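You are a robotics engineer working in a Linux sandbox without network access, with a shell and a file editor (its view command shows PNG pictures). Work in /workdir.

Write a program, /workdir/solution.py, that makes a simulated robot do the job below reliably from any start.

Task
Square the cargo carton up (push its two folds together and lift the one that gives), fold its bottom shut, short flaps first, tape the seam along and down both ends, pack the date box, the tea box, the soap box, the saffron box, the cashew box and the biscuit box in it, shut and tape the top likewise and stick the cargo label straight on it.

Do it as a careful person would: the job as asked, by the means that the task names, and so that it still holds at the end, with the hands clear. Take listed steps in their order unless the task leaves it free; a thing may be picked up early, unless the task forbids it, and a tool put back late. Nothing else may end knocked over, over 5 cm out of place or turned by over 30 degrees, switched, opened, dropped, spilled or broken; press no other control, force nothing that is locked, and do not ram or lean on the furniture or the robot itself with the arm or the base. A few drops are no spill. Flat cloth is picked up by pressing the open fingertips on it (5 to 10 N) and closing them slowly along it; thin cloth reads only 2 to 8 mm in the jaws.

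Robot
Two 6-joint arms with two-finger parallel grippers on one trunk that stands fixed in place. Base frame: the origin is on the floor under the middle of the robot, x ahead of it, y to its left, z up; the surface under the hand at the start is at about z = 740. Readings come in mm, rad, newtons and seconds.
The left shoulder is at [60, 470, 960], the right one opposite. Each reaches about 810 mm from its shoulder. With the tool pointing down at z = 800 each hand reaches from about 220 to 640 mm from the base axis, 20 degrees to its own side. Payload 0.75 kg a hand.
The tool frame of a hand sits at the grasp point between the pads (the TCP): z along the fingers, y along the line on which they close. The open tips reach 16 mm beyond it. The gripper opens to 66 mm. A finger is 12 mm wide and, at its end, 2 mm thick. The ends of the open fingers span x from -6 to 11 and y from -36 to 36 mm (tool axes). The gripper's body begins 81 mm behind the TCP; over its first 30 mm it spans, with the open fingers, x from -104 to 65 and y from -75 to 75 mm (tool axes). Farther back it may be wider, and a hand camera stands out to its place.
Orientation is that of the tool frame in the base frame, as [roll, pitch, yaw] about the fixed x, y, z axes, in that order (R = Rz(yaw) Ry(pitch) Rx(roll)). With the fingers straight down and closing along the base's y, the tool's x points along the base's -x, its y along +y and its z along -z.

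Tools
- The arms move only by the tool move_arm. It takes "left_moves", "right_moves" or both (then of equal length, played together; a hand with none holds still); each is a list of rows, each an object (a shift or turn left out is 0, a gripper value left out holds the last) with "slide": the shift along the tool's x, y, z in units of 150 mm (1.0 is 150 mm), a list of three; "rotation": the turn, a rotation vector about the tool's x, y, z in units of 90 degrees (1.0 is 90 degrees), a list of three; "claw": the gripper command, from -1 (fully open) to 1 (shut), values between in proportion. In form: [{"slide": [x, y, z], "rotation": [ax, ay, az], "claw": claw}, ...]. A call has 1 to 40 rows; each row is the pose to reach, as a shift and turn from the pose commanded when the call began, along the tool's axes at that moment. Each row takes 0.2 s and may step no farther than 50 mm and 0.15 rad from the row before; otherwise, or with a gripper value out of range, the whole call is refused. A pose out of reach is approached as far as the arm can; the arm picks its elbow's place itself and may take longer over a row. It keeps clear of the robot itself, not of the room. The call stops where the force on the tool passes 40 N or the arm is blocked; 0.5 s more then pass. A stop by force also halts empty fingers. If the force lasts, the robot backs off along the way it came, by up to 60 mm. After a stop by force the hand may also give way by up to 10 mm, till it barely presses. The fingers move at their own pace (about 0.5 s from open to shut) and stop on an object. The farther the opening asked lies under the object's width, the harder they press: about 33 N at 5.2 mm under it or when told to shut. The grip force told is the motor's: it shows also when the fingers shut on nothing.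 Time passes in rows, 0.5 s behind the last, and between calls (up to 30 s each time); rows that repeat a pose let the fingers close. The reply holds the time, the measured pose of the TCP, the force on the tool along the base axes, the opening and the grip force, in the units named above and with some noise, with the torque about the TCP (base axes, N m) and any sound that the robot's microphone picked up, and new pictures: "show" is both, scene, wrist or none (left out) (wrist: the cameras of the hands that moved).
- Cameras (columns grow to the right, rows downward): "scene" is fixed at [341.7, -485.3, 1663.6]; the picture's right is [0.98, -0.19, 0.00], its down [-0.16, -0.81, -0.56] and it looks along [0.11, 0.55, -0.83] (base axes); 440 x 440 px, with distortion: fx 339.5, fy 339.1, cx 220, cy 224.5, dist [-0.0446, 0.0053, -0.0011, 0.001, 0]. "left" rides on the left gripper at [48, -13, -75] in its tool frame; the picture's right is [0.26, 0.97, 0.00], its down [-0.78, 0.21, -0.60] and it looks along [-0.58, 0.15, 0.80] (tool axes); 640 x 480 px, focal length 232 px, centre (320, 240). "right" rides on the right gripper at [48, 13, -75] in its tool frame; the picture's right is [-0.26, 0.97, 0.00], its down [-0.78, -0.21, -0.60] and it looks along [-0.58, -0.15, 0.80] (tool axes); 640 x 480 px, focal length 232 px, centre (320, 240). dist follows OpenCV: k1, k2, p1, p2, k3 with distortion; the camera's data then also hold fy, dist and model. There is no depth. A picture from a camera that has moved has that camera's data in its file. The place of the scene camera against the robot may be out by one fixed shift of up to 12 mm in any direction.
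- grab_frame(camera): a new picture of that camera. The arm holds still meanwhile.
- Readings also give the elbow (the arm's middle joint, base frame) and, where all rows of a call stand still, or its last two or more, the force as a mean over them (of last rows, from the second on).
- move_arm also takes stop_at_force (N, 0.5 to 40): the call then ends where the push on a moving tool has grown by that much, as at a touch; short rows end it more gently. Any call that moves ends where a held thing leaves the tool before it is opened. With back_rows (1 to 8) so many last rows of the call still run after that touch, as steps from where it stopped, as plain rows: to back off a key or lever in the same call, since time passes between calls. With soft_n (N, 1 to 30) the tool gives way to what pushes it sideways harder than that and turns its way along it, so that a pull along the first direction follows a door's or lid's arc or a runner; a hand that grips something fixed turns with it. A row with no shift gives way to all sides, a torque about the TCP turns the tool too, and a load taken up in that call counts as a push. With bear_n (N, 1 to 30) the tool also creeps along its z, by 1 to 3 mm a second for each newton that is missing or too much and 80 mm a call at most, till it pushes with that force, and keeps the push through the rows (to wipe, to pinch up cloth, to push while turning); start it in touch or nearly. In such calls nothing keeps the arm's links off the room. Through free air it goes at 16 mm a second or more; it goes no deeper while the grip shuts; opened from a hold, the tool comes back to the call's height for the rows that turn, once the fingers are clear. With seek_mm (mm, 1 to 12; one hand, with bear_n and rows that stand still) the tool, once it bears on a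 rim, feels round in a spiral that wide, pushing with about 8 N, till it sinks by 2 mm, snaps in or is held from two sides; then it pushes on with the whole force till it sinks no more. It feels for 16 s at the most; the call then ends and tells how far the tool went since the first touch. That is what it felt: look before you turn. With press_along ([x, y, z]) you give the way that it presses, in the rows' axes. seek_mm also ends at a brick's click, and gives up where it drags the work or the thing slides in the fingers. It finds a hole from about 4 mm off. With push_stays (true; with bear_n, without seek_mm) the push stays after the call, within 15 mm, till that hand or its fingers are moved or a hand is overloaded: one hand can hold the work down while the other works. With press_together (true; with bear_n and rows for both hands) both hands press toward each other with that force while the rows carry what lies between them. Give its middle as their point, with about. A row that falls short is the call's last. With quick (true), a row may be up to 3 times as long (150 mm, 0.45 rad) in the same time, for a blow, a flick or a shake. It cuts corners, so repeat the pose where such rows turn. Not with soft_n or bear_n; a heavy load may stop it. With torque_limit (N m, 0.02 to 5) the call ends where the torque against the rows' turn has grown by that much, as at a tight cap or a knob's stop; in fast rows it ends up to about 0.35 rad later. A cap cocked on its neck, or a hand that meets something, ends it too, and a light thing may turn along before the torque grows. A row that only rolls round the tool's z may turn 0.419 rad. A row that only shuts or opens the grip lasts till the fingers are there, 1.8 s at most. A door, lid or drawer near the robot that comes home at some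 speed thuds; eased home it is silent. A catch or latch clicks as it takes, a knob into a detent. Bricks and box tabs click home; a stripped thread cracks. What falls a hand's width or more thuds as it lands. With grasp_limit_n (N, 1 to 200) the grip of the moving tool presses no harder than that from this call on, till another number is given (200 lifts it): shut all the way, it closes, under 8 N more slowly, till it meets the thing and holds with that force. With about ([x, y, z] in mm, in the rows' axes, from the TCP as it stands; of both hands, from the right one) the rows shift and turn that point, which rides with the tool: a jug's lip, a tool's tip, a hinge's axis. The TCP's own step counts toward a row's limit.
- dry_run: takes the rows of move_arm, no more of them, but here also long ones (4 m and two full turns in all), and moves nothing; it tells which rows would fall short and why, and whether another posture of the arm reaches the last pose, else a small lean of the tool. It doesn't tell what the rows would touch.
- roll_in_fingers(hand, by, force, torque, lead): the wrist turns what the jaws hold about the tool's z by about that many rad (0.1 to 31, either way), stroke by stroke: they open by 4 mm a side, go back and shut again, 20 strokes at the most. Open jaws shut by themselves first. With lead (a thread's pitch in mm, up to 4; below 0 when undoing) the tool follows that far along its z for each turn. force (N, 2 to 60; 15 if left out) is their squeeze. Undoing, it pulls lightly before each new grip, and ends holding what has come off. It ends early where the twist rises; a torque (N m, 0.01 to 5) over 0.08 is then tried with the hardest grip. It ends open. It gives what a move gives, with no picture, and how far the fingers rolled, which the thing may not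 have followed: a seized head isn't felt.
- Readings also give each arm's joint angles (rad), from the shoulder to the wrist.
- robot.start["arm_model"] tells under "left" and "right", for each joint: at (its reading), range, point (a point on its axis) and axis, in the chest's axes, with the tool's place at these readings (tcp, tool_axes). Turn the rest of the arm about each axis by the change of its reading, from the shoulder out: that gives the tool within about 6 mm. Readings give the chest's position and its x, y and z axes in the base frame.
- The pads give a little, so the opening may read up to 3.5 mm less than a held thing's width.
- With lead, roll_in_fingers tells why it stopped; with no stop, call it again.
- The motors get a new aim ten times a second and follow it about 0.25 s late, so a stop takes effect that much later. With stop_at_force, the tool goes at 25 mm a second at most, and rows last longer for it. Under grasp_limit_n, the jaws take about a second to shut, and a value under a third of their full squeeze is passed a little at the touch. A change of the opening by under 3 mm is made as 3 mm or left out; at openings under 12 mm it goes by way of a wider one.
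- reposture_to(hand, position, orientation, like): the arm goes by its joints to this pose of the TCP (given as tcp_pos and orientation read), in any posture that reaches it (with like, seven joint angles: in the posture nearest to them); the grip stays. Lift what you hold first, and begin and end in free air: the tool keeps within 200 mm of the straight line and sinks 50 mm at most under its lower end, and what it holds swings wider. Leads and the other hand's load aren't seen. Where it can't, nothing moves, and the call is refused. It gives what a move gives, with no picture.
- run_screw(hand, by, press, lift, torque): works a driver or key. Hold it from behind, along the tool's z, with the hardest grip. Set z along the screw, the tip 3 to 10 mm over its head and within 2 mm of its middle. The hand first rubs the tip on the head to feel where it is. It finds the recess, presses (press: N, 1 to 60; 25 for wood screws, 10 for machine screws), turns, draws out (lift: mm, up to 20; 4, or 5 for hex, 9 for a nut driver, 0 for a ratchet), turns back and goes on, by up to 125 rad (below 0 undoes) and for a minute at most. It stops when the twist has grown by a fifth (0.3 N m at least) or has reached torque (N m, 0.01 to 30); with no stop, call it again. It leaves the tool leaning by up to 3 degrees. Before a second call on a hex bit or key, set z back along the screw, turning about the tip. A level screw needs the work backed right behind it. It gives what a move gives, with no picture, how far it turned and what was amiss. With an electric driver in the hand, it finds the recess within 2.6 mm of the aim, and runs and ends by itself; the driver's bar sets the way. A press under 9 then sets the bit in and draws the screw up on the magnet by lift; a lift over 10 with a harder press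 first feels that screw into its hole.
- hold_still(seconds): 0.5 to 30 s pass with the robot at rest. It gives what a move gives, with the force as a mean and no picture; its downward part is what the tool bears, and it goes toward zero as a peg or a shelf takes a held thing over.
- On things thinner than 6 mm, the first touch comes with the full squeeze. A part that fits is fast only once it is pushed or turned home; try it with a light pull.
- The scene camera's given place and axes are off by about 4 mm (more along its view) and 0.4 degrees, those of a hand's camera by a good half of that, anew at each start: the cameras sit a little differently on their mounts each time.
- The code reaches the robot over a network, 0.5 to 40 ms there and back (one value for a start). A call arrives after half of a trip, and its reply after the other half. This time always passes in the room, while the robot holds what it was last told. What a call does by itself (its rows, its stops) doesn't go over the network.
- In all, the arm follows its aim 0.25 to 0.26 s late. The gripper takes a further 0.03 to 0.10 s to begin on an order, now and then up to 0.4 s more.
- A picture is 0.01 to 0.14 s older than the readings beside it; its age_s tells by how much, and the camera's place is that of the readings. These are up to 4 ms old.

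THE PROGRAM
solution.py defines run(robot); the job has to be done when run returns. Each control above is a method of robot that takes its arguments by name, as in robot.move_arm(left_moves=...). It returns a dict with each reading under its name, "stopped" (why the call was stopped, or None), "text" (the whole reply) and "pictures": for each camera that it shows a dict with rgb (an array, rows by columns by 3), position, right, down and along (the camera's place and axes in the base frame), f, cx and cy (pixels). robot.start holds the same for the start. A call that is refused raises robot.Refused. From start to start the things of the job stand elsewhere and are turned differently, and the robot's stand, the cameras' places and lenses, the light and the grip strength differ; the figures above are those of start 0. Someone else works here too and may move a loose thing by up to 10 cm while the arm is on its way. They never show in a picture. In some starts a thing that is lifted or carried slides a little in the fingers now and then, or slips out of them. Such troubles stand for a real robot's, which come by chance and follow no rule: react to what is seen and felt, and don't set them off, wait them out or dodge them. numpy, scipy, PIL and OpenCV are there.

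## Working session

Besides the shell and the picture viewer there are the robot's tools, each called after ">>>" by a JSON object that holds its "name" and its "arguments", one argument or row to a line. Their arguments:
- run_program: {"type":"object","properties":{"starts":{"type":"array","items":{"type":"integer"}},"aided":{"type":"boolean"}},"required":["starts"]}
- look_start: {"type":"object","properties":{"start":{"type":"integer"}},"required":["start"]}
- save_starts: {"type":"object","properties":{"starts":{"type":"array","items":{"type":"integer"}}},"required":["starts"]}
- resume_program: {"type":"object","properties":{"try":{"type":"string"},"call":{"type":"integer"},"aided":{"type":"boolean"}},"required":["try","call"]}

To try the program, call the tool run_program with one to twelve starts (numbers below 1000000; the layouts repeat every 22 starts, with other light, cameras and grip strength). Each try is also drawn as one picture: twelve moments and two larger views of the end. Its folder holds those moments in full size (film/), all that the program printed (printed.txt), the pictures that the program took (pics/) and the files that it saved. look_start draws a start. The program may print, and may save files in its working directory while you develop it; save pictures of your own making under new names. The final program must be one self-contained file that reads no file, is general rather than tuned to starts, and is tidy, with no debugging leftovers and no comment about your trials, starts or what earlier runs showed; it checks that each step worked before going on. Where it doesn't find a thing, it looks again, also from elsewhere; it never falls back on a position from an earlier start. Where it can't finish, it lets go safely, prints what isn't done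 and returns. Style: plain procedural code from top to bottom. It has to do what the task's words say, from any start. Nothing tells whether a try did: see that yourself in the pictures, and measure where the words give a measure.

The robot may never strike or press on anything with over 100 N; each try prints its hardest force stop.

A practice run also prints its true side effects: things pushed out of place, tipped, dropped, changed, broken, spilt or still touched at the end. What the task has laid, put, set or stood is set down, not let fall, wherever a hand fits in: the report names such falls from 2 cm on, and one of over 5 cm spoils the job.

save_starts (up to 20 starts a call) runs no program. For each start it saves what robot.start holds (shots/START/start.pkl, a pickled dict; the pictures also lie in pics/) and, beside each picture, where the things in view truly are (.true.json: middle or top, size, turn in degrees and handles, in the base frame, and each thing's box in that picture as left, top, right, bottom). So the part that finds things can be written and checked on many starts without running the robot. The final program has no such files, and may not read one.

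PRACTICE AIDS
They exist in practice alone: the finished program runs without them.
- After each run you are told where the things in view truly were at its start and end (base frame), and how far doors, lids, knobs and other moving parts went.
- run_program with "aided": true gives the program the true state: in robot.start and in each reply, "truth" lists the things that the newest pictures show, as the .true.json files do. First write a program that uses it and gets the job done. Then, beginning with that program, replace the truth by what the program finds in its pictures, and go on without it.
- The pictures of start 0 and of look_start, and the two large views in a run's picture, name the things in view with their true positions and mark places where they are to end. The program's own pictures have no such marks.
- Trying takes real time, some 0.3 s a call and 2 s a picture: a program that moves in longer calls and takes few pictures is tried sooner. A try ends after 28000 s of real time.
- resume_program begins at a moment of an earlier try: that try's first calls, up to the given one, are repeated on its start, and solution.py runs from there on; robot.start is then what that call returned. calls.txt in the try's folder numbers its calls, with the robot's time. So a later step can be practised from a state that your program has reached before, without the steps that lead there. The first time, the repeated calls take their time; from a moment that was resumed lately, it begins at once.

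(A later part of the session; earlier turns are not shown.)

```bash
cd /workdir; cat src/p2.py
```

```text
# ---------------------------------------------------------------- pictures

# hue, its tolerance, least and most saturation, from the logarithms of red / green and green / blue
COLOURS = {'table': (147, 28, 0.1, 0.4), 'card': (61, 19, 0.19, 0.64), 'tape': (61, 19, 0.54, 1.4), 'brown': (58, 20, 0.19, 1.4),
           'red': (8, 14, 0.5, 9), 'date': (42, 12, 0.33, 1.1), 'tea': (140, 18, 0.45, 9), 'soap': (-17, 15, 0.2, 0.7),
           'saffron': (8, 14, 0.5, 9), 'cashew': (82, 10, 0.6, 9), 'biscuit': (-132, 20, 0.38, 9)}


def ramp(x, zero, one):
    return np.clip((x - zero) / (one - zero), 0, 1)


def view_of(name, picture):
    """A picture with its camera's data and its hue and saturation, freed of the cast that the table shows."""
    soft = cv2.GaussianBlur(picture['rgb'].astype(np.float32), (0, 0), 0.7) + 6
    rg, gb, light = np.log(soft[..., 0] / soft[..., 1]), np.log(soft[..., 1] / soft[..., 2]), soft.max(2) - 6
    table = (rg < -0.08) & (rg > -0.4) & (gb > -0.05) & (gb < 0.3) & (light > 60)
    if table.sum() > 6000:
        CAST[name] = (np.median(rg[table]) + 0.2, np.median(gb[table]) - 0.13)
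        light = light * 130 / np.clip(np.percentile(light[table], 75), 90, 190)
    rg, gb = rg - CAST[name][0], gb - CAST[name][1]
    return {'name': name, 'soft': soft, 'light': light, 'hue': np.degrees(np.arctan2(gb, rg)), 'sat': np.hypot(rg, gb), 'colours': {},
            'eye': np.array(picture['position'], float), 'axes': np.column_stack([picture['right'], picture['down'], picture['along']]),
            'focus': np.array([picture['f'], picture.get('fy', picture['f'])]), 'centre': np.array([picture['cx'], picture['cy']]) - 0.5,
            'lens': np.array(picture.get('dist', np.zeros(5)), float), 'q': joints(name) if name in HANDS else None}


def shoot(*names):
    return [view_of(name, LINK['robot'].grab_frame(camera=name)['pictures'][name]) for name in names]


def colour(view, name):
    """How much each pixel is of a colour, from 0 to 1."""
    known, sat, light = view['colours'], view['sat'], view['light']
    if name not in known:
        if name == 'white':
            known[name] = ramp(sat, 0.15, 0.09) * ramp(light, 95, 135)
        elif name == 'dark':
            known[name] = ramp(sat, 0.2, 0.13) * ramp(light, 105, 85)
        else:
            hue, tolerance, least, most = COLOURS[name]
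            known[name] = (ramp(np.abs(wrap(view['hue'] - hue)), tolerance + 4, tolerance - 4) * ramp(light, 15, 30)
                           * ramp(sat, 0.85 * least, 1.15 * least) * ramp(sat, 1.1 * most, 0.9 * most))
    return known[name]


def paint(view, names):
    return np.minimum(sum(colour(view, name) for name in names), 1).astype(np.float32)


def camera(view, cal=None):
    """The true place and axes of a view's camera."""
    offsets = (cal or CAL)[view['name']]
    eye, axes = view['eye'], view['axes']
    if view['name'] in HANDS:
        eye, axes = corrected(view['name'], view['q'], eye, axes, offsets)
    return eye + axes @ offsets[-6:-3], axes @ turn(offsets[-3:])


def project(view, points, cam=None):
    eye, axes = cam or camera(view)
    c = (points - eye) @ axes
    depth = np.maximum(c[..., 2], 1e-3)
    x, y = c[..., 0] / depth, c[..., 1] / depth
    k1, k2, p1, p2, k3 = view['lens']
    r = np.minimum(x * x + y * y, 2.0)
    grow = 1 + r * (k1 + r * (k2 + r * k3))
    if k1:
        x, y = x * grow + 2 * p1 * x * y + p2 * (r + 2 * x * x), y * grow + p1 * (r + 2 * y * y) + 2 * p2 * x * y
    return np.where(c[..., 2:] > 15, np.stack([x, y], -1) * view['focus'] + view['centre'], -1e4)


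def sample(image, pixels):
    """The image at these pixels, zero outside it."""
    flat = np.clip(pixels, -1e4, 1e4).astype(np.float32).reshape(-1, 2)
    padded = np.vstack([flat, np.zeros((256 - len(flat) % 256, 2), np.float32)]).reshape(-1, 256, 2)
    values = cv2.remap(image.astype(np.float32, copy=False), padded[..., 0], padded[..., 1], cv2.INTER_LINEAR)
    return values.reshape((-1,) + image.shape[2:])[:len(flat)].reshape(pixels.shape[:-1] + image.shape[2:])


def blacked_out(view, shapes):
    """The view without what it shows of the shapes, each given by points on its skin."""
    keep = np.ones_like(view['light'])
    for points in shapes:
        pixels = project(view, points)
        pixels = pixels[np.abs(pixels).max(1) < 5000].astype(np.int32)
        if len(pixels):
            cv2.fillConvexPoly(keep, cv2.convexHull(pixels), 0)
    return dict(view, light=view['light'] * keep, sat=view['sat'] * keep, colours={})


def without_loads(view):
    shell = np.array([unit(np.array(way) - 1.0) for way in np.ndindex(3, 3, 3) if way != (1, 1, 1)])
    return blacked_out(view, [pose_of(hand)[0] + pose_of(hand)[1] @ ball[:3] + ball[3] * shell
                              for hand in HANDS for ball in ARM[hand]['held']])


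def look(hand, eye, target, across=(0, 0, 0)):
    """Take a picture of target from eye, or near it, aiming just past the fingers; its rows run along across."""
    mount, past_fingers = (48, 13 * MIRROR[hand], -75), frame((-0.12, 0, 1), (1, 0, 0))
    for nearer, higher in ((0, 0), (0, 40), (50, 0), (50, 60), (110, 60), (110, 130)):
        spot = eye + nearer * unit(SHOULDER[hand] - eye) + higher * UP
        poses = [at(spot, frame(target - spot, (1, 0.01, 0)) @ rz(roll) @ past_fingers.T, mount) for roll in range(0, 360, 15)]
        options = [best_run(hand, [pose]) + (pose,) for pose in poses]
        for _, run, pose in sorted(options, key=lambda x: x[0] + 6 * norm(np.cross(x[2][1][:, 1], across))):
            if run is not None and strain(run) == 0 and room_for(hand, run[0], 66) > 22:
                travel(hand, pose, gap=None if len(ARM[hand]['held']) else 66)
                return shoot(hand)
    return []


# ---------------------------------------------------------------- fitting models to pictures

def on_blocks(blocks, marks, shift=0):
    """The points of marks: rows of block number, place in the block, way along its edge, way outwards."""
    c, R, half = (np.array(x)[marks[:, 0].astype(int)] for x in zip(*blocks))
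    return c + np.einsum('nij,nj->ni', R, marks[:, 1:4] * half + shift)


def covered(blocks, eye, points, within=np.inf):
    """Whether a block lies on the ray from eye through each point, within so many times the point's distance."""
    hit = np.zeros(len(points), bool)
    for c, R, half in blocks:
        start, way = (eye - c) @ R, (points - eye) @ R + 1e-9
        a, b = (-half - start) / way, (half - start) / way
        enter, leave = np.minimum(a, b).max(1), np.maximum(a, b).min(1)
        hit |= (enter < leave) & (enter > 0) & (enter < within)
    return hit


def outline(blocks, eye, spacing):
    """Marks on the outline of the blocks as seen from eye."""
    marks = []
    for number, (c, R, half) in enumerate(blocks):
        seen_from = (eye - c) @ R
        for k in np.flatnonzero(half >= 4):
            i, j = (k + 1) % 3, (k + 2) % 3
            for si, sj in ((1, 1), (1, -1), (-1, 1), (-1, -1)):
                if (si * seen_from[i] > half[i]) != (sj * seen_from[j] > half[j]):
                    n = max(2, int(2 * half[k] / spacing))
                    edge = np.zeros((n, 10))
                    edge[:, [0, 1 + i, 1 + j, 4 + k, 7 + i, 7 + j]] = number, si, sj, 1, si, sj
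                    edge[:, 1 + k] = (2 * np.arange(n) + 1) / n - 1
                    marks.append(edge)
    marks = np.vstack(marks)
    return marks[~covered(blocks, eye, on_blocks(blocks, marks, marks[:, 7:] * 2.5))]


def outline_pixels(view, cam, blocks, spacing):
    """The outline's marks, their pixels and the outward directions there."""
    marks = outline(blocks, cam[0], spacing)
    pixels, along, out = (project(view, on_blocks(blocks, marks, shift), cam) for shift in (0, marks[:, 4:7], marks[:, 7:]))
    normals = (along - pixels)[:, ::-1] * [1, -1]
    normals *= np.sign(((out - pixels) * normals).sum(1))[:, None] / (np.linalg.norm(normals, axis=1, keepdims=True) + 1e-9)
    return marks, pixels, normals


def find_edges(view, cam, blocks, masks, reach, spacing):
    """For each mark of the outline, the nearest change from the inside to the outside colour within reach."""
    marks, pixels, normals = outline_pixels(view, cam, blocks, spacing)
    offsets = np.arange(-reach - 5, reach + 5.1)
    inner, outer = (sample(mask, pixels[:, None] + offsets[:, None] * normals[:, None]) for mask in masks)
    n = len(offsets) - 10
    score = np.minimum(sum(inner[:, k:k + n] for k in (1, 2, 3)), sum(outer[:, k:k + n] for k in (7, 8, 9))) / 3
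    best = np.argmax(score - 0.15 * np.abs(offsets[5:-5]) / reach, 1)
    found = score[np.arange(len(best)), best] > 0.7
    marks, normals, pixels = marks[found], normals[found], (pixels + normals * offsets[5 + best][:, None])[found]
    fine = np.arange(-4.5, 4.6, 0.5)
    shades = sample(view['soft'], pixels[:, None] + fine[:, None] * normals[:, None])
    change = np.maximum(np.einsum('nkc,nc->nk', np.diff(shades, axis=1), shades[:, -3:].mean(1) - shades[:, :3].mean(1)), 0) ** 3
    return marks, normals, pixels + normals * ((change @ (fine[1:] - 0.25)) / (change.sum(1) + 1e-9))[:, None]


def fit(views, model, guess, doubt, masks, reaches, spacing=8.0, cameras=None):
    """The values near guess for which the blocks of model(values) have the outline that the views show."""
    guess, doubt = np.array(guess, float), np.array(doubt, float)
    if not views:
        return guess
    fixed = [camera(view) for view in views]
    cameras = cameras or (lambda values: fixed)
    sides = [masks(view) for view in views]
    change = np.zeros(len(guess))
    for reach in reaches:
        values = guess + change * doubt
        edges = [find_edges(view, cam, model(values), side, reach, spacing) for view, cam, side in zip(views, cameras(values), sides)]

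        def misses(trial):
            blocks = model(guess + trial * doubt)
            miss = np.concatenate([((project(view, on_blocks(blocks, marks), cam) - pixels) * normals).sum(1)
                                   for view, cam, (marks, normals, pixels) in zip(views, cameras(guess + trial * doubt), edges)])
            return np.r_[np.sign(miss) * np.sqrt(np.log1p((miss / (0.15 * reach + 0.3)) ** 2)) / 2, trial]

        change = least_squares(misses, change, max_nfev=12).x
    return guess + change * doubt


def agreement(views, blocks, masks, spacing=8.0):
    """The share of the outline that the views bear out, of all that they show of it."""
    right = wrong = 0
    for view in views:
        inside, outside = masks(view)
        _, pixels, normals = outline_pixels(view, camera(view), blocks, spacing)
        inner, outer = pixels - 3.5 * normals, pixels + 3.5 * normals
        right += np.minimum(sample(inside, inner), sample(np.maximum(outside, 0.6 * (1 - inside)), outer)).sum()
        wrong += np.maximum(sample(outside - colour(view, 'dark'), inner), sample(inside, outer)).sum()
    return right / (right + wrong + 4)


def search(views, parts, headings, centre=(540, 30), radius=(330, 640)):
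    """The place (x, y, heading) on the table at which the blocks of each part lie most on, and least beside, its shade."""
    extent = max(norm(c[:2]) + norm((np.abs(R) @ half)[:2]) for blocks, _ in parts for c, R, half in blocks)
    cell = 4.0 if extent < 120 else 7.0
    margin, cells = math.ceil((extent + 20) / cell), (np.array(radius) / cell).astype(int)

    def grid(middle, counts, z):
        x, y = np.meshgrid(*(m + cell * np.arange(-n, n + 1) for m, n in zip(middle, counts)), indexing='ij')
        return np.stack([x, y, np.full_like(x, z)], -1)

    scores = np.zeros((len(headings), *(2 * cells + 1)))
    for blocks, shade in parts:
        low = min(c[2] - np.abs(R[2]) @ half for c, R, half in blocks)
        high = max(c[2] + np.abs(R[2]) @ half for c, R, half in blocks)
        heights = np.linspace(low + 1, high - 1, 1 + min(3, int((high - low) / 15)))[::-1]
        plans = []
        for z in heights:
            pixels = [project(view, grid(centre, cells + margin, TABLE + z)) for view in views]
            seen = sum(sample(1 - 0.9 * colour(view, 'dark'), p) for view, p in zip(views, pixels))
            plans.append((sum(sample(shade(view), p) for view, p in zip(views, pixels)) / (seen + 0.3)).astype(np.float32))
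        for score, angle in zip(scores, headings):
            away = np.array([distances(grid((0, 0), (margin, margin), z).reshape(-1, 3) @ rz(angle), blocks) for z in heights])
            on, beside = away < cell / 2, (away > cell) & (away < 20)
            kernels = (on / on.sum() - 0.5 * beside / beside.sum()).reshape(-1, 2 * margin + 1, 2 * margin + 1).astype(np.float32)
            score += sum(cv2.filter2D(plan, -1, kernel) for plan, kernel in zip(plans, kernels))[margin:-margin, margin:-margin]
    best = np.unravel_index(np.argmax(scores), scores.shape)
    return np.r_[centre + cell * (best[1:] - cells), headings[best[0]]]


# ---------------------------------------------------------------- the things

BOXES = {'date': (100, 55, 36), 'tea': (90, 52, 40), 'soap': (85, 52, 30),
         'saffron': (60, 45, 22), 'cashew': (85, 50, 38), 'biscuit': (95, 48, 35)}
LABEL_HEIGHT = 75.0
LABEL = [block((0, 0, LABEL_HEIGHT), np.eye(3), (57, 38, 0.2))]
FEEDER = [block((26, 0, 37), np.eye(3), (60, 60, 38))]
LEAFLET = [block((66, 0, 133), ry(26.5), (0.5, 210, 148))]
HUB, ROLLER = np.array([125, 26.4, 0]), np.array([230.4, -35, 0])  # from the middle of the gun's handle
HANDLE = [block((0, 0, 0), np.eye(3), (65, 9.5, 15.5))]
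ROLL = [block(HUB, rz(a), (53.5, 7, 25)) for a in range(60, 240, 15)]
HUB_FACE = [block(HUB + 24 * UP, rz(a), (37.7, 5, 1)) for a in range(0, 180, 15)]
NOSE = [block((205, -22, 0), rz(-25), (38, 13, 27)), block((179, 15, 0), rz(-62), (42, 10, 24))]
PLATE = [block((100, 12, -28), np.eye(3), (47, 29, 1))]
# the gun's axes and its hub's height when it lies flat, upside down, or on edge in one of three ways
GUN_LIES = [(np.eye(3), 29.0), (ry(-2) @ rx(180), 29.0)] + [(ry(a) @ rx(-90), z) for a, z in ((-21, 53.5), (187, 60.0), (52, 53.5))]
LYING = np.array([[0.0, 0, -1], [1, 0, 0], [0, -1, 0]])  # the carton's axes while its bottom faces the robot
FLAT_SKEW = 88.0


def side_of(skew, k):
    """Side k of the carton in its own frame: middle, outward way, half length and half height."""
    s = 1 if k < 2 else -1
    if k % 2:
        out, middle = np.array([0.0, s, 0]), s * 85 * np.array([sin(skew), cos(skew), 0])
    else:
        out, middle = s * np.array([cos(skew), -sin(skew), 0]), np.array([s * 120.0, 0, 0])
    return middle + 1.75 * out, out, (85, 120)[k % 2], (46.8, 50.8)[k % 2]


def carton_blocks(middle, axes, skew, upper=(0, 0, 0, 0), lower=(0, 0, 0, 0)):
    """Walls and flaps; a flap is at 0 degrees in line with its wall and at 90 when shut."""
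    blocks = []
    for k in range(4):
        wall, out, length, height = side_of(skew, k)
        along = np.array([-out[1], out[0], 0])
        blocks.append(block(middle + axes @ wall, axes @ np.column_stack([out, along, UP]), (1.75, length, height)))
        for s, angle in ((1, upper[k]), (-1, lower[k])):
            way, face = s * cos(angle) * UP - sin(angle) * out, s * sin(angle) * UP + cos(angle) * out
            flap = wall + s * height * UP + 43 * way + 1.75 * (face - out)
            blocks.append(block(middle + axes @ flap, axes @ np.column_stack([s * face, along, way]), (1.75, length - 2, 43)))
    return blocks


def lying(x, y, angle, skew):
    """Middle, axes and skew of the carton when it lies on the long wall whose middle is at x, y."""
    axes = rz(angle) @ LYING
    return np.array([x, y, TABLE + 1.75]) - axes @ side_of(skew, 1)[0], axes, skew


def box_blocks(size):
    return [block((0, 0, size[2] / 2), np.eye(3), np.array(size) / 2)]


def flat_blocks(skew):
    return [(c - TABLE * UP, R, half) for c, R, half in carton_blocks(*lying(0, 0, 0, skew))]


def gun_blocks(parts, lie=0):
    """Parts of the gun, given from the point of the table under its hub."""
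    axes, height = GUN_LIES[lie]
    return [(axes @ (c - HUB) + height * UP, axes @ R, half) for c, R, half in parts]


def on_table(view):
    """Masks for the inside and outside of anything coloured that stands on the table."""
    return 1 - paint(view, ('table', 'dark')), colour(view, 'table')


def card_on_table(view):
    return colour(view, 'brown'), colour(view, 'table')


def card_in_room(view):
    return colour(view, 'brown'), paint(view, ('table', 'white'))


def red_on_rest(view):
    return colour(view, 'red'), 1 - colour(view, 'red')


def gun_on_table(view):
    return paint(view, ('red', 'tape')), colour(view, 'table')


def white_on_rest(view):
    return colour(view, 'white'), 1 - colour(view, 'white')


def white_on_table(view):
    return colour(view, 'white'), colour(view, 'table')


def share_of(views, colours, points):
    """The share of these points that the views show in the colours, of those that no arm hides."""
    pixels = [project(view, points) for view in views]
    return (sum(sample(paint(view, colours), p).sum() for view, p in zip(views, pixels))
            / (sum(sample(1 - colour(view, 'dark'), p).sum() for view, p in zip(views, pixels)) + 0.1 * len(points)))


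def points_of(blocks, heights=(-1, 0, 1), count=5):
    grid = np.array([(x, y, z) for x in np.linspace(-1, 1, count) for y in np.linspace(-1, 1, count) for z in heights])
    return np.vstack([c + (grid * half) @ R.T for c, R, half in blocks])


def find(views, blocks, colours, own, masks, headings, near=None, others=()):
    """How well the views bear a thing out, and its place: looked for at near first, then all round the other blocks."""
    def parts(against):
        whole = [(blocks, lambda view: paint(view, colours) - against * masks(view)[1])]
        return whole + [(blocks[:1], lambda view: colour(view, colours[0]))] if colours[1:] else whole

    def areas():
        for far, swing in () if near is None else ((24, 30), (0, 0), (130, 30)):
            yield near[2] + np.arange(-swing, swing + 1, 6), near[:2], (far, far)
        hidden = [points_of([(c, R, half + 6)], (-1, 1), 3) for c, R, half in others]
        rough = search([blacked_out(view, hidden) for view in views], parts(0.35), headings)
        yield sorted(headings, key=lambda angle: abs(wrap(angle - rough[2])))[:18], rough[:2], (36, 36)

    best = (0.0, near)
    for area in areas() if views else ():
        place = fit(views, lambda values: placed(blocks, values), search(views, parts(1), *area), (10, 10, 10), masks, (10, 5, 3), 5.0)
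        found = placed(blocks, place)
        shares = [share_of(views, names, points_of([b], (0, 1), 12)) for b, names in zip(found[:4:3], (colours[:1], colours))]
        score = agreement(views, found, masks, 5.0) * min(1, min(shares) / own)
        best = max((score, place), best, key=lambda x: x[0])
        if score > 0.7:
            break
    return best
```

```bash
cd /workdir; cat dev/harness.py; cat dev/x2.py; cat /tmp/f.py; cat dev/lib.py; cat dev/s.sh
```

```text
# ================================================================ DEV HARNESS
import pickle, sys, time, glob, traceback, copy
np.set_printoptions(precision=1, suppress=True, linewidth=220)
H = {'n': 0, 'stage': '', 'truth': {}, 'fresh': {}, 'gauge': np.zeros(3), 'clock': 0}
STD = ('mean force', 'stops so far', 'stopped in row', 'tcp_pos', 'orientation', 'wrist_force', 'moment', 'finger_gap', 'finger_force', 'joint angles', 'elbow', 'joints allow', 'chest', 'clock')
STATE = ('ARM', 'CAL', 'CAST', 'ROOM', 'PLACE', 'LIE', 'CARTON', 'GUN')
SKIP = ('feel_to', 'play', 'glide', 'glide_both', 'grip', 'call', 'where', '<listcomp>', '<lambda>', 'run', '<module>', 'wait', 'shoot', 'say', 'wrapped', 'record', 'roll')
def where():
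    st = [f for f in traceback.extract_stack()[:-1] if f.filename == traceback.extract_stack()[-1].filename and f.name not in SKIP]
    return '/'.join(f.name for f in st[-3:]) + (':%d' % st[-1].lineno if st else '')
def say(*a):
    with open('out.txt', 'a') as f: print('%d' % H['n'], *a, file=f)
def dump(e):
    with open('log.pkl', 'ab') as f: pickle.dump(e, f)
def record(name, r, k):
    for t in r.get('truth', []): H['truth'][t['name']] = t; H['fresh'][t['name']] = H['n']
    e = {x: v for x, v in r.items() if x != 'pictures'}
    e['cams'] = {c: dict(p, rgb=cv2.imencode('.png', p['rgb'], [cv2.IMWRITE_PNG_COMPRESSION, 1])[1]) for c, p in r.get('pictures', {}).items()}
    e.update(n=H['n'], call=name, tag=where(), stage=H['stage'], cal=dict(CAL), aim={h: ARM[h].get('aim') for h in ARM}, held={h: ARM[h].get('held') for h in ARM}, carton=copy.deepcopy(CARTON), gun=copy.deepcopy(GUN), place=copy.deepcopy(PLACE), moved=[h for h in HANDS if h + '_moves' in k])
    if 'clock' not in e:
        e.update({x: v for x, v in LINK['reply'].items() if x.startswith(('left_', 'right_', 'clock'))})
    H['clock'] = e['clock']; dump(e)
    extra = [l for l in r.get('text', '').split('\n') if l and not any(s in l for s in STD)] if name != 'grab_frame' and name != 'start' else []
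    if extra and not all('rip' in x for x in extra) or r.get('stopped'): say('!!', e['tag'], r.get('stopped'), ' | '.join(extra)[:230])
class Proxy:
    def __init__(s, robot): s.robot = robot; s.start = robot.start; s.Refused = robot.Refused
    def __getattr__(s, name):
        def call(**k):
            if name == 'move_arm' and 'show' not in k:
                w = where()
                for key, cams in SHOW.items():
                    if key in w or key == H['stage']: k['show'] = cams
            try: r = getattr(s.robot, name)(**k)
            except s.Refused as e:
                say('REFUSED', where(), e); raise
            H['n'] += 1; record(name, r, k); return r
        return call
_need = need
def need(condition, trouble):
    if not condition: say('NEED', where(), trouble)
    _need(condition, trouble)
def snapshot(name):
    dump({'snap': name, 'n': H['n'], 'state': copy.deepcopy({k: globals()[k] for k in STATE}), 'H': copy.deepcopy(H), 'reply': {k: v for k, v in LINK['reply'].items() if k != 'pictures'}})
def entries(path):
    with open(path, 'rb') as f:
        while True:
            try: yield pickle.load(f)
            except EOFError: return
def staged(name, step):
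    def wrapped():
        H['stage'] = name; say('==', name, '%.0f s' % H['clock']); snapshot(name); t = time.process_time()
        if name == STOP: raise KeyboardInterrupt
        try: step()
        except RuntimeError: raise
        except Exception: say(traceback.format_exc()[-700:]); raise
    return wrapped
_run = run
def run(robot):
    STEPS[:] = list(zip('survey square stand shut1 tape1 flip pack slide shut2 tape2 label home'.split(), [s for _, s in STEPS]))
    robot = Proxy(robot); LINK['reply'] = robot.start
    if RESUME:
        e = [e for e in entries(glob.glob('/workdir/runs/%s*/log.pkl' % RESUME[0])[0]) if e.get('snap') == RESUME[1]][-1]
        for k in STATE: globals()[k].update(e['state'].get(k, {}))
        H.update(e['H']); robot.start = e['reply']; del STEPS[:[n for n, _ in STEPS].index(RESUME[1])]
    else:
        record('start', robot.start, {})
        for k in EXP:
            if norm(np.array(pickle.load(open('/workdir/shots/%d/start.pkl' % k, 'rb'))['right_tcp_pos']) - robot.start['right_tcp_pos']) < 1.5: EXP[k]()
    STEPS[:] = [(n, staged(n, s)) for n, s in STEPS]
    try: _run(robot)
    except KeyboardInterrupt: pass
    say('== end %.0f s, cpu %.0f' % (H['clock'], time.process_time())); snapshot('end')
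# emulated slips: DROPS = list of (text in where(), number of the occurrence)
DICE = {}
def emulate(hand, path):
    k = max(1, int(len(path) * DICE['d'].uniform(0.22, 0.95))); n = min(len(path), k + 3); held = ARM[hand]['held']; ARM[hand]['held'] = held[:0]
    play({hand: path[:n]}, {hand: ([None] * k + [66] * 3)[:n]}); grip(hand, 66); grip(hand, 0); ARM[hand]['held'] = held
    say('!! DROP', where(), k, len(path), path[k - 1][0]); resync(hand); return False
def due(hand):
    if 'd' not in DICE:
        DICE['d'] = np.random.default_rng(int(abs(LINK['robot'].start['right_tcp_pos'][0] * 1e3 + LINK['robot'].start['left_tcp_pos'][2] * 10))); DICE['plan'] = PLAN(DICE['d']); DICE['count'] = {}
    if not len(ARM[hand]['held']) or gap_of(hand) < 0.4: return False
    f = [x.name for x in traceback.extract_stack() if x.name in DICE['plan']]
    if not f: return False
    DICE['count'][f[-1]] = DICE['count'].get(f[-1], 0) + 1
    return DICE['count'][f[-1]] in DICE['plan'][f[-1]]
_travel, _glide = travel, glide
def travel(hand, *poses, gap=None):
    if due(hand): return emulate(hand, route(hand, best_run(hand, poses)[1][0], gap_of(hand)))
    return _travel(hand, *poses, gap=gap)
def glide(hand, *poses, **k):
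    if len(poses) == 9 and 'carry_by_flap' in where() and due(hand):
        st = [aim_of(hand)] + list(poses)
        return emulate(hand, [between(a, b, (i + 1) / n) for a, b in zip(st, st[1:]) for n in [steps_between(a, b, 10, 5.7)] for i in range(n)])
    return _glide(hand, *poses, **k)
exec(open('/workdir/dev/lib.py').read())
def case(r,s,name,n0,n1):
    L=load(r,s); snap(r,s,'pack')
    last=[e for e in L if e['n']==n0][0]
    PLACE.update(last['place'])
    for k in list(ROOM):
        if k in BOXES and k in PLACE: ROOM[k]=blocks_of(k,PLACE[k])
    T=truths([e for e in L if e['n']<=n1])[name+' box']
    S=[e for e in L if n0<=e['n']<=n1 and e['cams']]
    sets=[]
    for i,e in enumerate(S):
        if 'look_at' in e['tag']: sets.append([e])
        elif 'come_over' in e['tag'] and 'scene' in e['cams']: sets.append(S[i:i+2])
    print(r,s,name,np.array(T['centre']),T['yaw'],T['tilt'])
    for st in sets[:7]:
        V=views_of(st); out=[]
        for up in (0,16,24,32):
            bl=[(c+up*UP,R,h) for c,R,h in THINGS[name][0][0]]
            sc,pl=find(V,bl,*THINGS[name][0][1:],np.r_[T['centre'][:2],T['yaw']]+[25,-20,20])
            out.append('%d: %.2f %3.0f'%(up,sc,norm(pl[:2]-T['centre'][:2])))
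        print('   ',st[0]['n'],len(V),' | '.join(out))
case('109',177,'saffron',365,425); case('109',179,'date',447,503); case('108',158,'tea',264,350)
import pickle,glob,json,time,sys,os
for _f in sorted(glob.glob('/workdir/src/p*.py')): exec(compile(open(_f).read(),_f,'exec'))
from PIL import Image, ImageDraw
np.set_printoptions(precision=1,suppress=True,linewidth=200)
def entries(path):
    with open(path,'rb') as f:
        while True:
            try: yield pickle.load(f)
            except EOFError: return
def rundir(r,s=None):
    if r=='-': r=sorted(glob.glob('/workdir/runs/*'))[-1].split('/')[-1][:3]
    return glob.glob('/workdir/runs/%s_start%s'%(r,'*' if s is None else s))[0]
def starts(r): return sorted(int(d.split('start')[1]) for d in glob.glob('/workdir/runs/%s_start*'%rundir(r).split('/')[-1][:3]))
def load(r,s=None): return [e for e in entries(rundir(r,s)+'/log.pkl') if 'snap' not in e]
def snap(r,s,name):
    e=[e for e in entries(rundir(r,s)+'/log.pkl') if e.get('snap')==name][-1]
    for k,v in e['state'].items(): globals()[k].clear(); globals()[k].update(v)
    LINK['reply']=e['reply']; return e
def views_of(L,cams=None):
    V=[]
    for e in L:
        LINK['reply']=e
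        for n,p in e['cams'].items():
            if cams and n not in cams: continue
            rgb=cv2.imdecode(p['rgb'],1); V.append(view_of(n,dict(p,rgb=rgb))); V[-1].update(n=e['n'],rgb=rgb)
    return V
def truths(L):
    T={}
    for e in L: T.update({t['name']:t for t in e.get('truth',[])})
    return T
def draw(v,blocks=(),masks=None):
    im=v['rgb'].copy()
    if masks:
        a,b=masks(v); im=(im*0.5+np.stack([a*127,b*0,b*127],-1)).astype(np.uint8)
    if len(blocks):
        for u in outline_pixels(v,camera(v),blocks,4)[1]:
            if abs(u).max()<3000: cv2.circle(im,(int(u[0]*16),int(u[1]*16)),12,(255,255,0),-1,cv2.LINE_AA,4)
    cv2.putText(im,'%d %s'%(v['n'],v['name']),(5,22),0,0.7,(255,255,255),2); return im
def sheet(ims,cols=3,w=480,out='/workdir/v.png'):
    h=w*3//4; W=Image.new('RGB',(w*cols,h*((len(ims)+cols-1)//cols)))
    for k,i in enumerate(ims):
        i=Image.fromarray(i); i.thumbnail((w,h)) if max(i.size[0]/w,i.size[1]/h)>1 else None; W.paste(i,(k%cols*w,k//cols*h))
    W.save(out)
#!/bin/bash
# s.sh run : unusual lines of all starts
r=${1:--}; [ $r = - ] && r=$(ls /workdir/runs | sort | tail -1 | cut -c1-3)
for d in $(ls -d /workdir/runs/${r}_* | sort -t t -k3 -n); do echo "## $(basename $d)"; grep -E '!!|NEED|REFUSED|locate|tape False|see_label|^[0-9]+ label|Error|drag [^c]|laid.*(False|t[1-9])' $d/out.txt | grep -v "heard: snap$\|locate carton" | sed 's/; the commanded pose is now the measured one//; s/out of reach, approached as far as the arm can/OOR/; s/the held thing left the tool/LEFT/' | cut -c1-${2:-170}; done
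```

```bash
cd /workdir; cat src/p5.py; grep -n "==\|DROP\|NEED" runs/109_start170/out.txt | cut -c1-150 | head -40; ls runs/109_start170
```

```text
# ---------------------------------------------------------------- folding the flaps

DOWN = np.diag([1.0, -1, -1])


def on_top(x, y, z):
    """A point given from the middle of the carton's top."""
    return CARTON['middle'] + CARTON['axes'] @ [x, y, 52.5 + z]


def lean(a, b, roll=0):
    """A tool whose back leans by a towards the carton's +x and by b towards its +y."""
    return CARTON['axes'] @ rx(-b) @ ry(a) @ DOWN @ rz(roll)


def on_flap(k, angle, radius, along, off, skew=0):
    """A point on the outside of a flap, and the way that the flap faces."""
    wall, out, _, height = side_of(skew, k)
    way, face = cos(angle) * UP - sin(angle) * out, sin(angle) * UP + cos(angle) * out
    point = wall + height * UP + radius * way + (1.75 + off) * face + along * np.array([k % 2, 1 - k % 2, 0])
    return CARTON['middle'] + CARTON['axes'] @ point, CARTON['axes'] @ face


def short_flap_pose(hand, angle, gap, force=0, off=0):
    """A finger's pad on the hand's short flap; as the flaps go down they pull the carton square."""
    skew = CARTON['skew'] * np.interp(angle, [4, 28], [1, 0])
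    if hand == 'left':
        point, face = on_flap(0, angle, np.interp(angle, [50, 90], [60, 54]), np.interp(angle, [30, 70], [0, 10]), off, skew)
        axes = lean(np.interp(angle, [0, 70], [30, 45]), np.interp(angle, [20, 60], [-10, 2]), np.interp(angle, [40, 95], [90, 10]))
    else:
        point, face = on_flap(2, angle, np.interp(angle, [50, 90], [60, 44]), np.interp(angle, [20, 60], [0, -8]), off, skew)
        axes = lean(np.interp(angle, [0, 50, 90], [-20, -30, -40]), np.interp(angle, [0, 50, 90], [20, 15, 20]),
                    np.interp(angle, [35, 85], [-90, 0]))
    return at(point, rz(-skew) @ axes, (2, -gap / 2, 16), -force * face)


def straddle(x, y, z, angle, gap, down=0, side=0):
    """The left hand astride long flap 3, its inner fingertip on the short flap."""
    return at(on_top(x, y, z), lean(42, angle, 180), (2, gap / 2, 16), CARTON['axes'] @ [0, side, -down])


def long_flap_pose(hand, angle, force=0, off=0, side=0):
    if hand == 'left':
        point, face = on_flap(3, angle, np.interp(angle, [0, 30, 90], [66, 62, 58]), 75, off)
        return at(point, lean(15, -32), TIP, -force * face)
    point, face = on_flap(1, angle, np.interp(angle, [0, 30, 50, 90], [62, 48, 45, 52]), 85, off)
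    return at(point, lean(-22, np.interp(angle, [0, 90], [34, 30])), (2, 34, 16), side * CARTON['axes'][:, 1] - force * face)


def fold_short_flaps():
    """Both hands fold the short flaps and go on holding them."""
    def astride(start, lift):
        return {hand: moved(short_flap_pose(hand, start[hand], 36, off=15), lift * UP) for hand in HANDS}

    start = dict.fromkeys(HANDS, 0)
    for hand in HANDS:
        travel(hand, astride(start, 42)[hand], *[short_flap_pose(hand, angle, 36) for angle in range(0, 101, 20)], gap=36)
    for attempt in range(4):
        need(attempt < 3, 'the fingers do not get astride the short flaps')
        seen = see_carton()
        start = dict(zip(HANDS, seen[::2] * min(attempt, 1)))
        glide_both([astride(start, 36)], free=True)
        glide_both([astride(start, 0)])
        if max(missed(hand) for hand in HANDS) < 11:
            break
        glide_both([astride(start, 42)])
    settle(*HANDS)
    glide_both([{hand: short_flap_pose(hand, 0, 36, off=3) for hand in HANDS}], step=8)
    angles = [*range(0, 15, 2), *range(16, 31, 3), *range(32, 101, 4)]
    gaps = [np.interp(a, [45, 85], [36, 0]) for a in angles]
    paths = {hand: [short_flap_pose(hand, a, gap, min(a / 2, 8)) for a, gap in zip(angles, gaps)] for hand in HANDS}
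    done = play(paths, dict.fromkeys(HANDS, gaps))
    need(done and max(missed(hand) for hand in HANDS) < 25, 'the short flaps do not go down')
    note_carton(skew=0, upper=(95, 0, 95, 0))


def trap_short_flaps():
    """The left hand lets its short flap up, pushes it down again astride a long flap and leans that over both."""
    glide('left', moved(aim_of('left'), 25 * UP), at(on_top(115, 0, 100), aim_of('left')[1]), gap=44, free=True)
    note_carton(upper=(50, 0, 95, 0))
    travel('left', straddle(140, -64, 75, 0, 44), straddle(88, -68, -10, 0, 44), straddle(88, -80, -7, 48, 10))
    see_carton()
    glide('left', straddle(135, -64, 70, 0, 44), free=True)
    done = glide('left', straddle(96, -64, 40, 0, 44), straddle(90, -66, 15, 0, 44, 8), straddle(88, -68, -10, 0, 44, 10), step=6)
    angles = range(0, 49, 4)
    gaps = [np.interp(a, [0, 20, 48], [36, 20, 10]) for a in angles]
    path = [straddle(88, np.interp(a, [0, 20], [-71, -80]), np.interp(a, [20, 48], [-10, -7]), a, gap, 11) for a, gap in zip(angles, gaps)]
    need(done and play({'left': path}, {'left': gaps}) and missed('left') < 25, 'the first long flap does not go over the short ones')
    note_carton(upper=(90, 0, 90, 42))


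def fold_second_long_flap():
    """The right hand folds long flap 1, pushing against the left one, and ends with a finger on it and one on its wall."""
    axes = aim_of('right')[1]
    glide('right', moved(aim_of('right'), CARTON['axes'] @ [0, 10, 15]), at(on_top(-75, 30, 70), axes),
          at(on_top(-45, 70, 125), lean(-12, 25)), step=15)
    angles = range(0, 91, 3)
    forces, gaps = np.interp(angles, [0, 14, 78, 90], [0, 10, 12, 22]), list(np.interp(angles, [40, 70], [10, 16]))
    for _ in range(3):
        glide('right', moved(long_flap_pose('right', 0, off=15), 55 * UP), step=15, free=True)
        see_carton()
        glide('right', long_flap_pose('right', 0, off=15), gap=66, free=True)
        held = [straddle(88, -80, -7, np.interp(a, [36, 60], [48, 22]), gap, np.interp(a, [50, 80], [11, 3]), force * cos(a))
                for a, force, gap in zip(angles, forces, gaps)]
        glide_both([{'left': held[0], 'right': long_flap_pose('right', 0, off=3)}], {'left': 10})
        pressing = [long_flap_pose('right', a, force) for a, force in zip(angles, forces)]
        if play({'left': held, 'right': pressing}, {'left': gaps}) and missed('right') < 20:
            return
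        glide('right', moved(pose_of('right'), CARTON['axes'] @ [0, 25, 40]))
        note_carton(upper=(90, 30, 90, 20))
    need(False, 'the second long flap does not go down')


def fold_first_long_flap():
    """The left hand folds long flap 3; both creases are pressed, and spring back half way over the short flaps."""
    hold = aim_of('left')
    way_out = [moved(hold, -back * hold[1][:, 2] - side * CARTON['axes'][:, 1]) for back, side in ((12, 3), (50, 4), (100, 4))]
    glide('left', *way_out, gap=34, step=10)
    note_carton(upper=(90, 90, 90, 22))
    travel('left', long_flap_pose('left', 22, off=20), long_flap_pose('left', 90), gap=0)
    see_carton()
    glide('left', long_flap_pose('left', 22, off=3))
    angles = range(22, 91, 4)
    forces = np.interp(angles, [22, 34, 78, 90], [0, 9, 10, 16])
    done = play({'left': [long_flap_pose('left', a, force) for a, force in zip(angles, forces)],
                 'right': [long_flap_pose('right', 90, 22, side=-force * cos(a)) for a, force in zip(angles, forces)]})
    need(done and missed('left') < 25, 'the first long flap does not go down')
    wait(15)
    glide_both([{hand: long_flap_pose(hand, *where) for hand in HANDS} for where in ((85, 3), (70, 3), (55, 3), (45, 0, 40))], step=10)
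    note_carton(upper=(88, 53, 88, 53))


def shut_flaps():
    fold_short_flaps()
    trap_short_flaps()
    fold_second_long_flap()
    fold_first_long_flap()
    need(min(see_carton()[1::2]) > 35, 'the long flaps do not stay folded')


1:0 == survey 0 s
3:52 == square 112 s
8:87 == stand 194 s
11:105 == shut1 230 s
17:143 == tape1 324 s
20:154 NEED tape_seam/lay_tape/need:2092 the tape gun slipped
56:287 NEED tape_seam/lay_tape/need:2092 the tape gun slipped
72:386 NEED tape_seam/lay_tape/need:2092 the tape gun slipped
95:479 NEED tape_seam/lay_tape/need:2092 a pose is out of reach
113:541 NEED tape_seam/lay_tape/need:2092 a pose is out of reach
131:603 NEED tape_seam/lay_tape/need:2092 a pose is out of reach
136:632 NEED tape_seam/need:2092 the tape is not all along the seam and down both ends
137:638 == end 1926 s, cpu 784
calls.txt
film
film.png
log.pkl
out.txt
pics
printed.txt
solution.py
```

```bash
cd /workdir; cat dev/probes.py | head -60; sed -n 17,60p runs/109_start170/out.txt | cut -c1-200
```

```text
def tr(name): return H['truth'].get(name) if H['n'] - H['fresh'].get(name, -99) < 6 else None
_cal = calibrate
def calibrate():
    _cal(); t = H['truth'].get('cargo carton')
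    if t: H['gauge'] = np.r_[np.array(t['centre'][:2]) - PLACE['carton'][:2], 0]; say('gauge', H['gauge'])
_see = see_carton
def see_carton(*a, **k):
    before = CARTON['middle'], heading(CARTON['axes']); r = _see(*a, **k); t = tr('cargo carton'); err = ''
    if t:
        w = [CARTON['middle'] + CARTON['axes'] @ side_of(CARTON['skew'], i)[0] + H['gauge'] - t['centre'] for i in (1, 3)]
        walls = [x['now'] if 'back' not in n else 180 - x['now'] for n, x in H['truth'].items() if n.endswith('wall') and tr(n)]
        err = 'err %s %.1f true wall %s tilt %s' % (min(w, key=norm), wrap(heading(CARTON['axes']) - t['yaw'], 180), walls[:1], t['tilt'])
    say('see', where().split('/')[-2], CARTON['middle'], '%.0f skew %.0f' % (heading(CARTON['axes']), CARTON['skew']), np.round(r).astype(int), 'moved %.0f' % norm(before[0] - CARTON['middle']), err,
        ' '.join(''.join(w[0] for w in n.split()[2:4]) + '%.0f' % x['now'] for n, x in H['truth'].items() if n.endswith('flap') and tr(n) and abs(x['now']) > 3))
    return r
_locate = locate
def locate(name, *a, **k):
    n0 = H['n']; r = _locate(name, *a, **k); t = H['truth'].get({'gun': 'red tape gun', 'label': 'cargo label', 'carton': 'cargo carton'}.get(name, name + ' box')); err = np.zeros(3)
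    if t: err = np.r_[PLACE[name][:2] + H['gauge'][:2] - (np.array(t['handles'][0]) + rz(PLACE[name][2]) @ GUN_LIES[LIE['gun']][0] @ HUB if name == 'gun' else t['centre'])[:2], wrap(PLACE[name][2] - t['yaw'] - 90 * (name in ('label', 'carton')), 180)]
    if H['n'] > n0 or norm(err) > 7 or 6 < r < np.inf: say('locate', name, 'lie', LIE.get(name), PLACE[name], 'off %.0f' % r, 'err', err, 'calls', H['n'] - n0)
    return r
_drag = drag
def drag(name, goal, *a):
    say('drag', name, PLACE[name], goal); _drag(name, goal, *a)
def brief(n):
    t = H['truth'].get(n); return t and '%s %s y%.0f t%.0f (%d ago)' % (n[:12], t['centre'], t['yaw'], t['tilt'], H['n'] - H['fresh'][n])
_agree = agreement
def agreement(*a):
    H['score'] = _agree(*a); return H['score']
_sg = see_gun
def see_gun():
    r = _sg(); t = tr('red tape gun'); p, R, _ = pose_of('right')
    say('gun', GUN['values'], 'score %.2f gap %.0f' % (H['score'], gap_of('right')), t and (R @ GUN['axes']).T @ (p + R @ (GUN['roller'] - GUN['axes'] @ ROLLER) + H['gauge'] - t['handles'][0])); return r
_roll = roll
def roll(*a, **k):
    r = _roll(*a, **k); x = LINK['reply']['text']
    say('roll', np.array(a[-1]).round().astype(int), r.round().astype(int), 'F', (np.array(LINK['reply']['right_wrist_force']) @ CARTON['axes']).round().astype(int), 'rip' * x.count('rip'), 'SNAP' * ('snap' in x)); return r
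_share = share_of
def share_of(views, colours, points):
    r = _share(views, colours, points); H.setdefault('shares', []).append(round(float(r), 2)); return r
_th = tape_holds
def tape_holds():
    H['shares'] = []; r = _th(); say('tape', r, H['shares'][-14:]); return r
_lb = lay_box
def lay_box(*a):
    H['box'] = a[0]; H['laid'] = _lb(*a); return H['laid']
_li = look_inside
def look_inside(bases):
    r = _li(bases); n = H.get('box'); old, H['inside'] = H.get('inside'), r
    if n:
        t = H['truth'].get(n + ' box')
        say('laid', n, H['laid'], (100 * (r[n] - old[n])).round().astype(int), t and '%s y%.0f t%.0f' % (((np.array(t['centre']) - H['gauge'] - on_top(0, 0, 0)) @ CARTON['axes']).round(), wrap(t['yaw'] - heading(CARTON['axes']), 180), t['tilt']))
    return r
_sl = see_label
def see_label():
    r = _sl(); say('see_label', r, '%.2f' % H['score'], brief('cargo label')); return r
_cl = check_label
def check_label():
    try: _cl()
    finally:
143 == tape1 324 s
152 gun [-0.1 11.5 -0.  -1.6  0.8  5.8] score 0.67 gap 22 [ 2.1 -1.6 -0.4]
154 !! lay_tape/travel/travel:486 stopped in row 28 (right hand): the held thing left the tool; the commanded pose is now the measured one heard: thud
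154 NEED tape_seam/lay_tape/need:2092 the tape gun slipped
163 locate gun lie 4 [ 579.2 -237.8  120.9] off inf err [-7.3  4.9 -1.1] calls 2
170 see tape_holds [396.4 -36.2 876.8] 147 skew 3 [88 56 88 55] moved 4 err [ 2.3 -1.7  0.8] 0.8 true wall [87.8] tilt 90 lb89 fb53 bb53 rb89
179 see tape_holds [395.4 -36.1 876.8] 147 skew 2 [88 51 88 50] moved 1 err [ 2.1 -2.2  0.8] 1.0 true wall [87.8] tilt 90 lb89 fb53 bb53 rb89
181 tape False [0.0, 0.0, 0.0, 0.0, 0.0, 0.02, 0.01, 0.0, 0.0]
181 drag gun [ 579.2 -237.8  120.9] [ 652.1 -194.1  120.9]
184 locate gun lie 4 [ 579.7 -239.3  118.7] off 3 err [-8.7  2.2 -3.3] calls 0
192 locate gun lie 0 [ 648.4 -204.8  167.8] off inf err [-3.2 -0.5  0.8] calls 2
192 drag gun [ 648.4 -204.8  167.8] [ 488.4 -244.8  167.8]
201 locate gun lie 0 [ 495.1 -245.   167.6] off 7 err [-2.6 -1.2 -0.4] calls 0
201 drag gun [ 495.1 -245.   167.6] [ 495.1 -245.   116.6]
210 locate gun lie 0 [ 518.4 -232.2  107.2] off 28 err [-0.8  0.  -0.8] calls 0
219 gun [-0.6  9.1 -0.5 -1.5  0.8  7.5] score 0.62 gap 22 [ 1.8 -1.1  0.4]
222 gun [-0.1  7.5 -0.9  0.3 -0.1 10.8] score 0.56 gap 22 [ 8.3 -0.1  1.3]
225 see lay_tape [359.5 -19.6 876.8] 136 skew 2 [88 56 88 55] moved 39 err [ 1.4 -3.7  0.8] 1.0 true wall [87.8] tilt 90 lb89 fb53 bb53 rb89
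231 see lay_tape [359.6 -19.6 876.8] 135 skew 2 [90 90 89 90] moved 0 err [ 0.4 -2.6  0.8] -0.4 true wall [87.7] tilt 90 lb90 fb90 bb90 rb90
232 roll [-136  -52   82    9] [-128    1  -53] F [-5 -4 -1] rip 
233 roll [-128   -5   72    9] [-119   -5   -1] F [-5  3 -5] riprip 
234 roll [-102   22   78] [-102   -1   23] F [ 0  5 -6]  
235 gun [ 0.   8.1 -1.   1.   0.2 11.5] score 0.65 gap 22 [ 8.1 -0.2 -0. ]
236 roll [-101   14   78    0    9] [-100    3    8] F [ 1 -2  5]  
237 roll [15  8 80  3  9] [18  2  8] F [-3  4  3] ripriprip 
240 gun [ 0.   8.  -0.9  0.8  0.2 11.6] score 0.66 gap 22 [ 8.2 -0.1  0.9]
241 roll [104   6  38   2   8] [106   2   5] F [-6  3  1] riprip 
243 roll [114   7  38   4   7] [122   2   5] F [ 3 -3  3] rip 
244 roll [141 -13  39   2] [150   2 -16] F [ 2 -1 -3]  
245 !! tape_seam/lay_tape:1645 None heard: snap
245 roll [136 -15  38  -9] [124   0 -23] F [ 8 -2 -3]  SNAP
246 roll [124 -59  38  -9   1] [118   0 -58] F [ 7 -1  1]  
247 roll [164 -74  70] [167   1 -72] F [-4  5 -6]  
248 roll [175 -20  75] [176  -2 -18] F [ 1  0 -4]  
265 see tape_holds [360.5 -16.6 876.8] 136 skew 1 [90 91 89 90] moved 3 err [ 2.2 -2.6  0.8] 0.9 true wall [87.8] tilt 90 lb90 fb90 bb90 rb90
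274 see tape_holds [360.4 -16.4 876.8] 136 skew 2 [90 90 90 90] moved 0 err [ 1.5 -1.8  0.8] 0.9 true wall [87.8] tilt 90 lb90 fb90 bb90 rb90
276 tape False [0.61, 0.91, 0.91, 0.91, 0.0, 0.62, 0.91, 0.91, 0.91, 0.0, 0.0]
285 gun [-0.4  8.8 -1.  -0.8  0.2 10.9] score 0.65 gap 22 [ 5.6 -1.6 -0.8]
287 !! lay_tape/travel/travel:486 stopped in row 26 (right hand): the held thing left the tool; the commanded pose is now the measured one heard: thud
287 NEED tape_seam/lay_tape/need:2092 the tape gun slipped
296 locate gun lie 1 [ 496.1 -308.4  114.5] off inf err [-0.6  2.8  0.5] calls 2
303 see tape_holds [360.3 -16.3 876.8] 136 skew 2 [90 91 90 91] moved 0 err [ 1.6 -1.9  0.8] 1.1 true wall [87.8] tilt 90 lb90 fb90 bb90 rb90
312 see tape_holds [360.5 -16.4 876.8] 136 skew 2 [90 90 90 90] moved 0 err [ 1.3 -1.5  0.8] 0.8 true wall [87.8] tilt 90 lb90 fb90 bb90 rb90
314 tape False [0.7, 0.91, 0.91, 0.91, 0.0, 0.7, 0.91, 0.91, 0.91, 0.0, 0.0]
```

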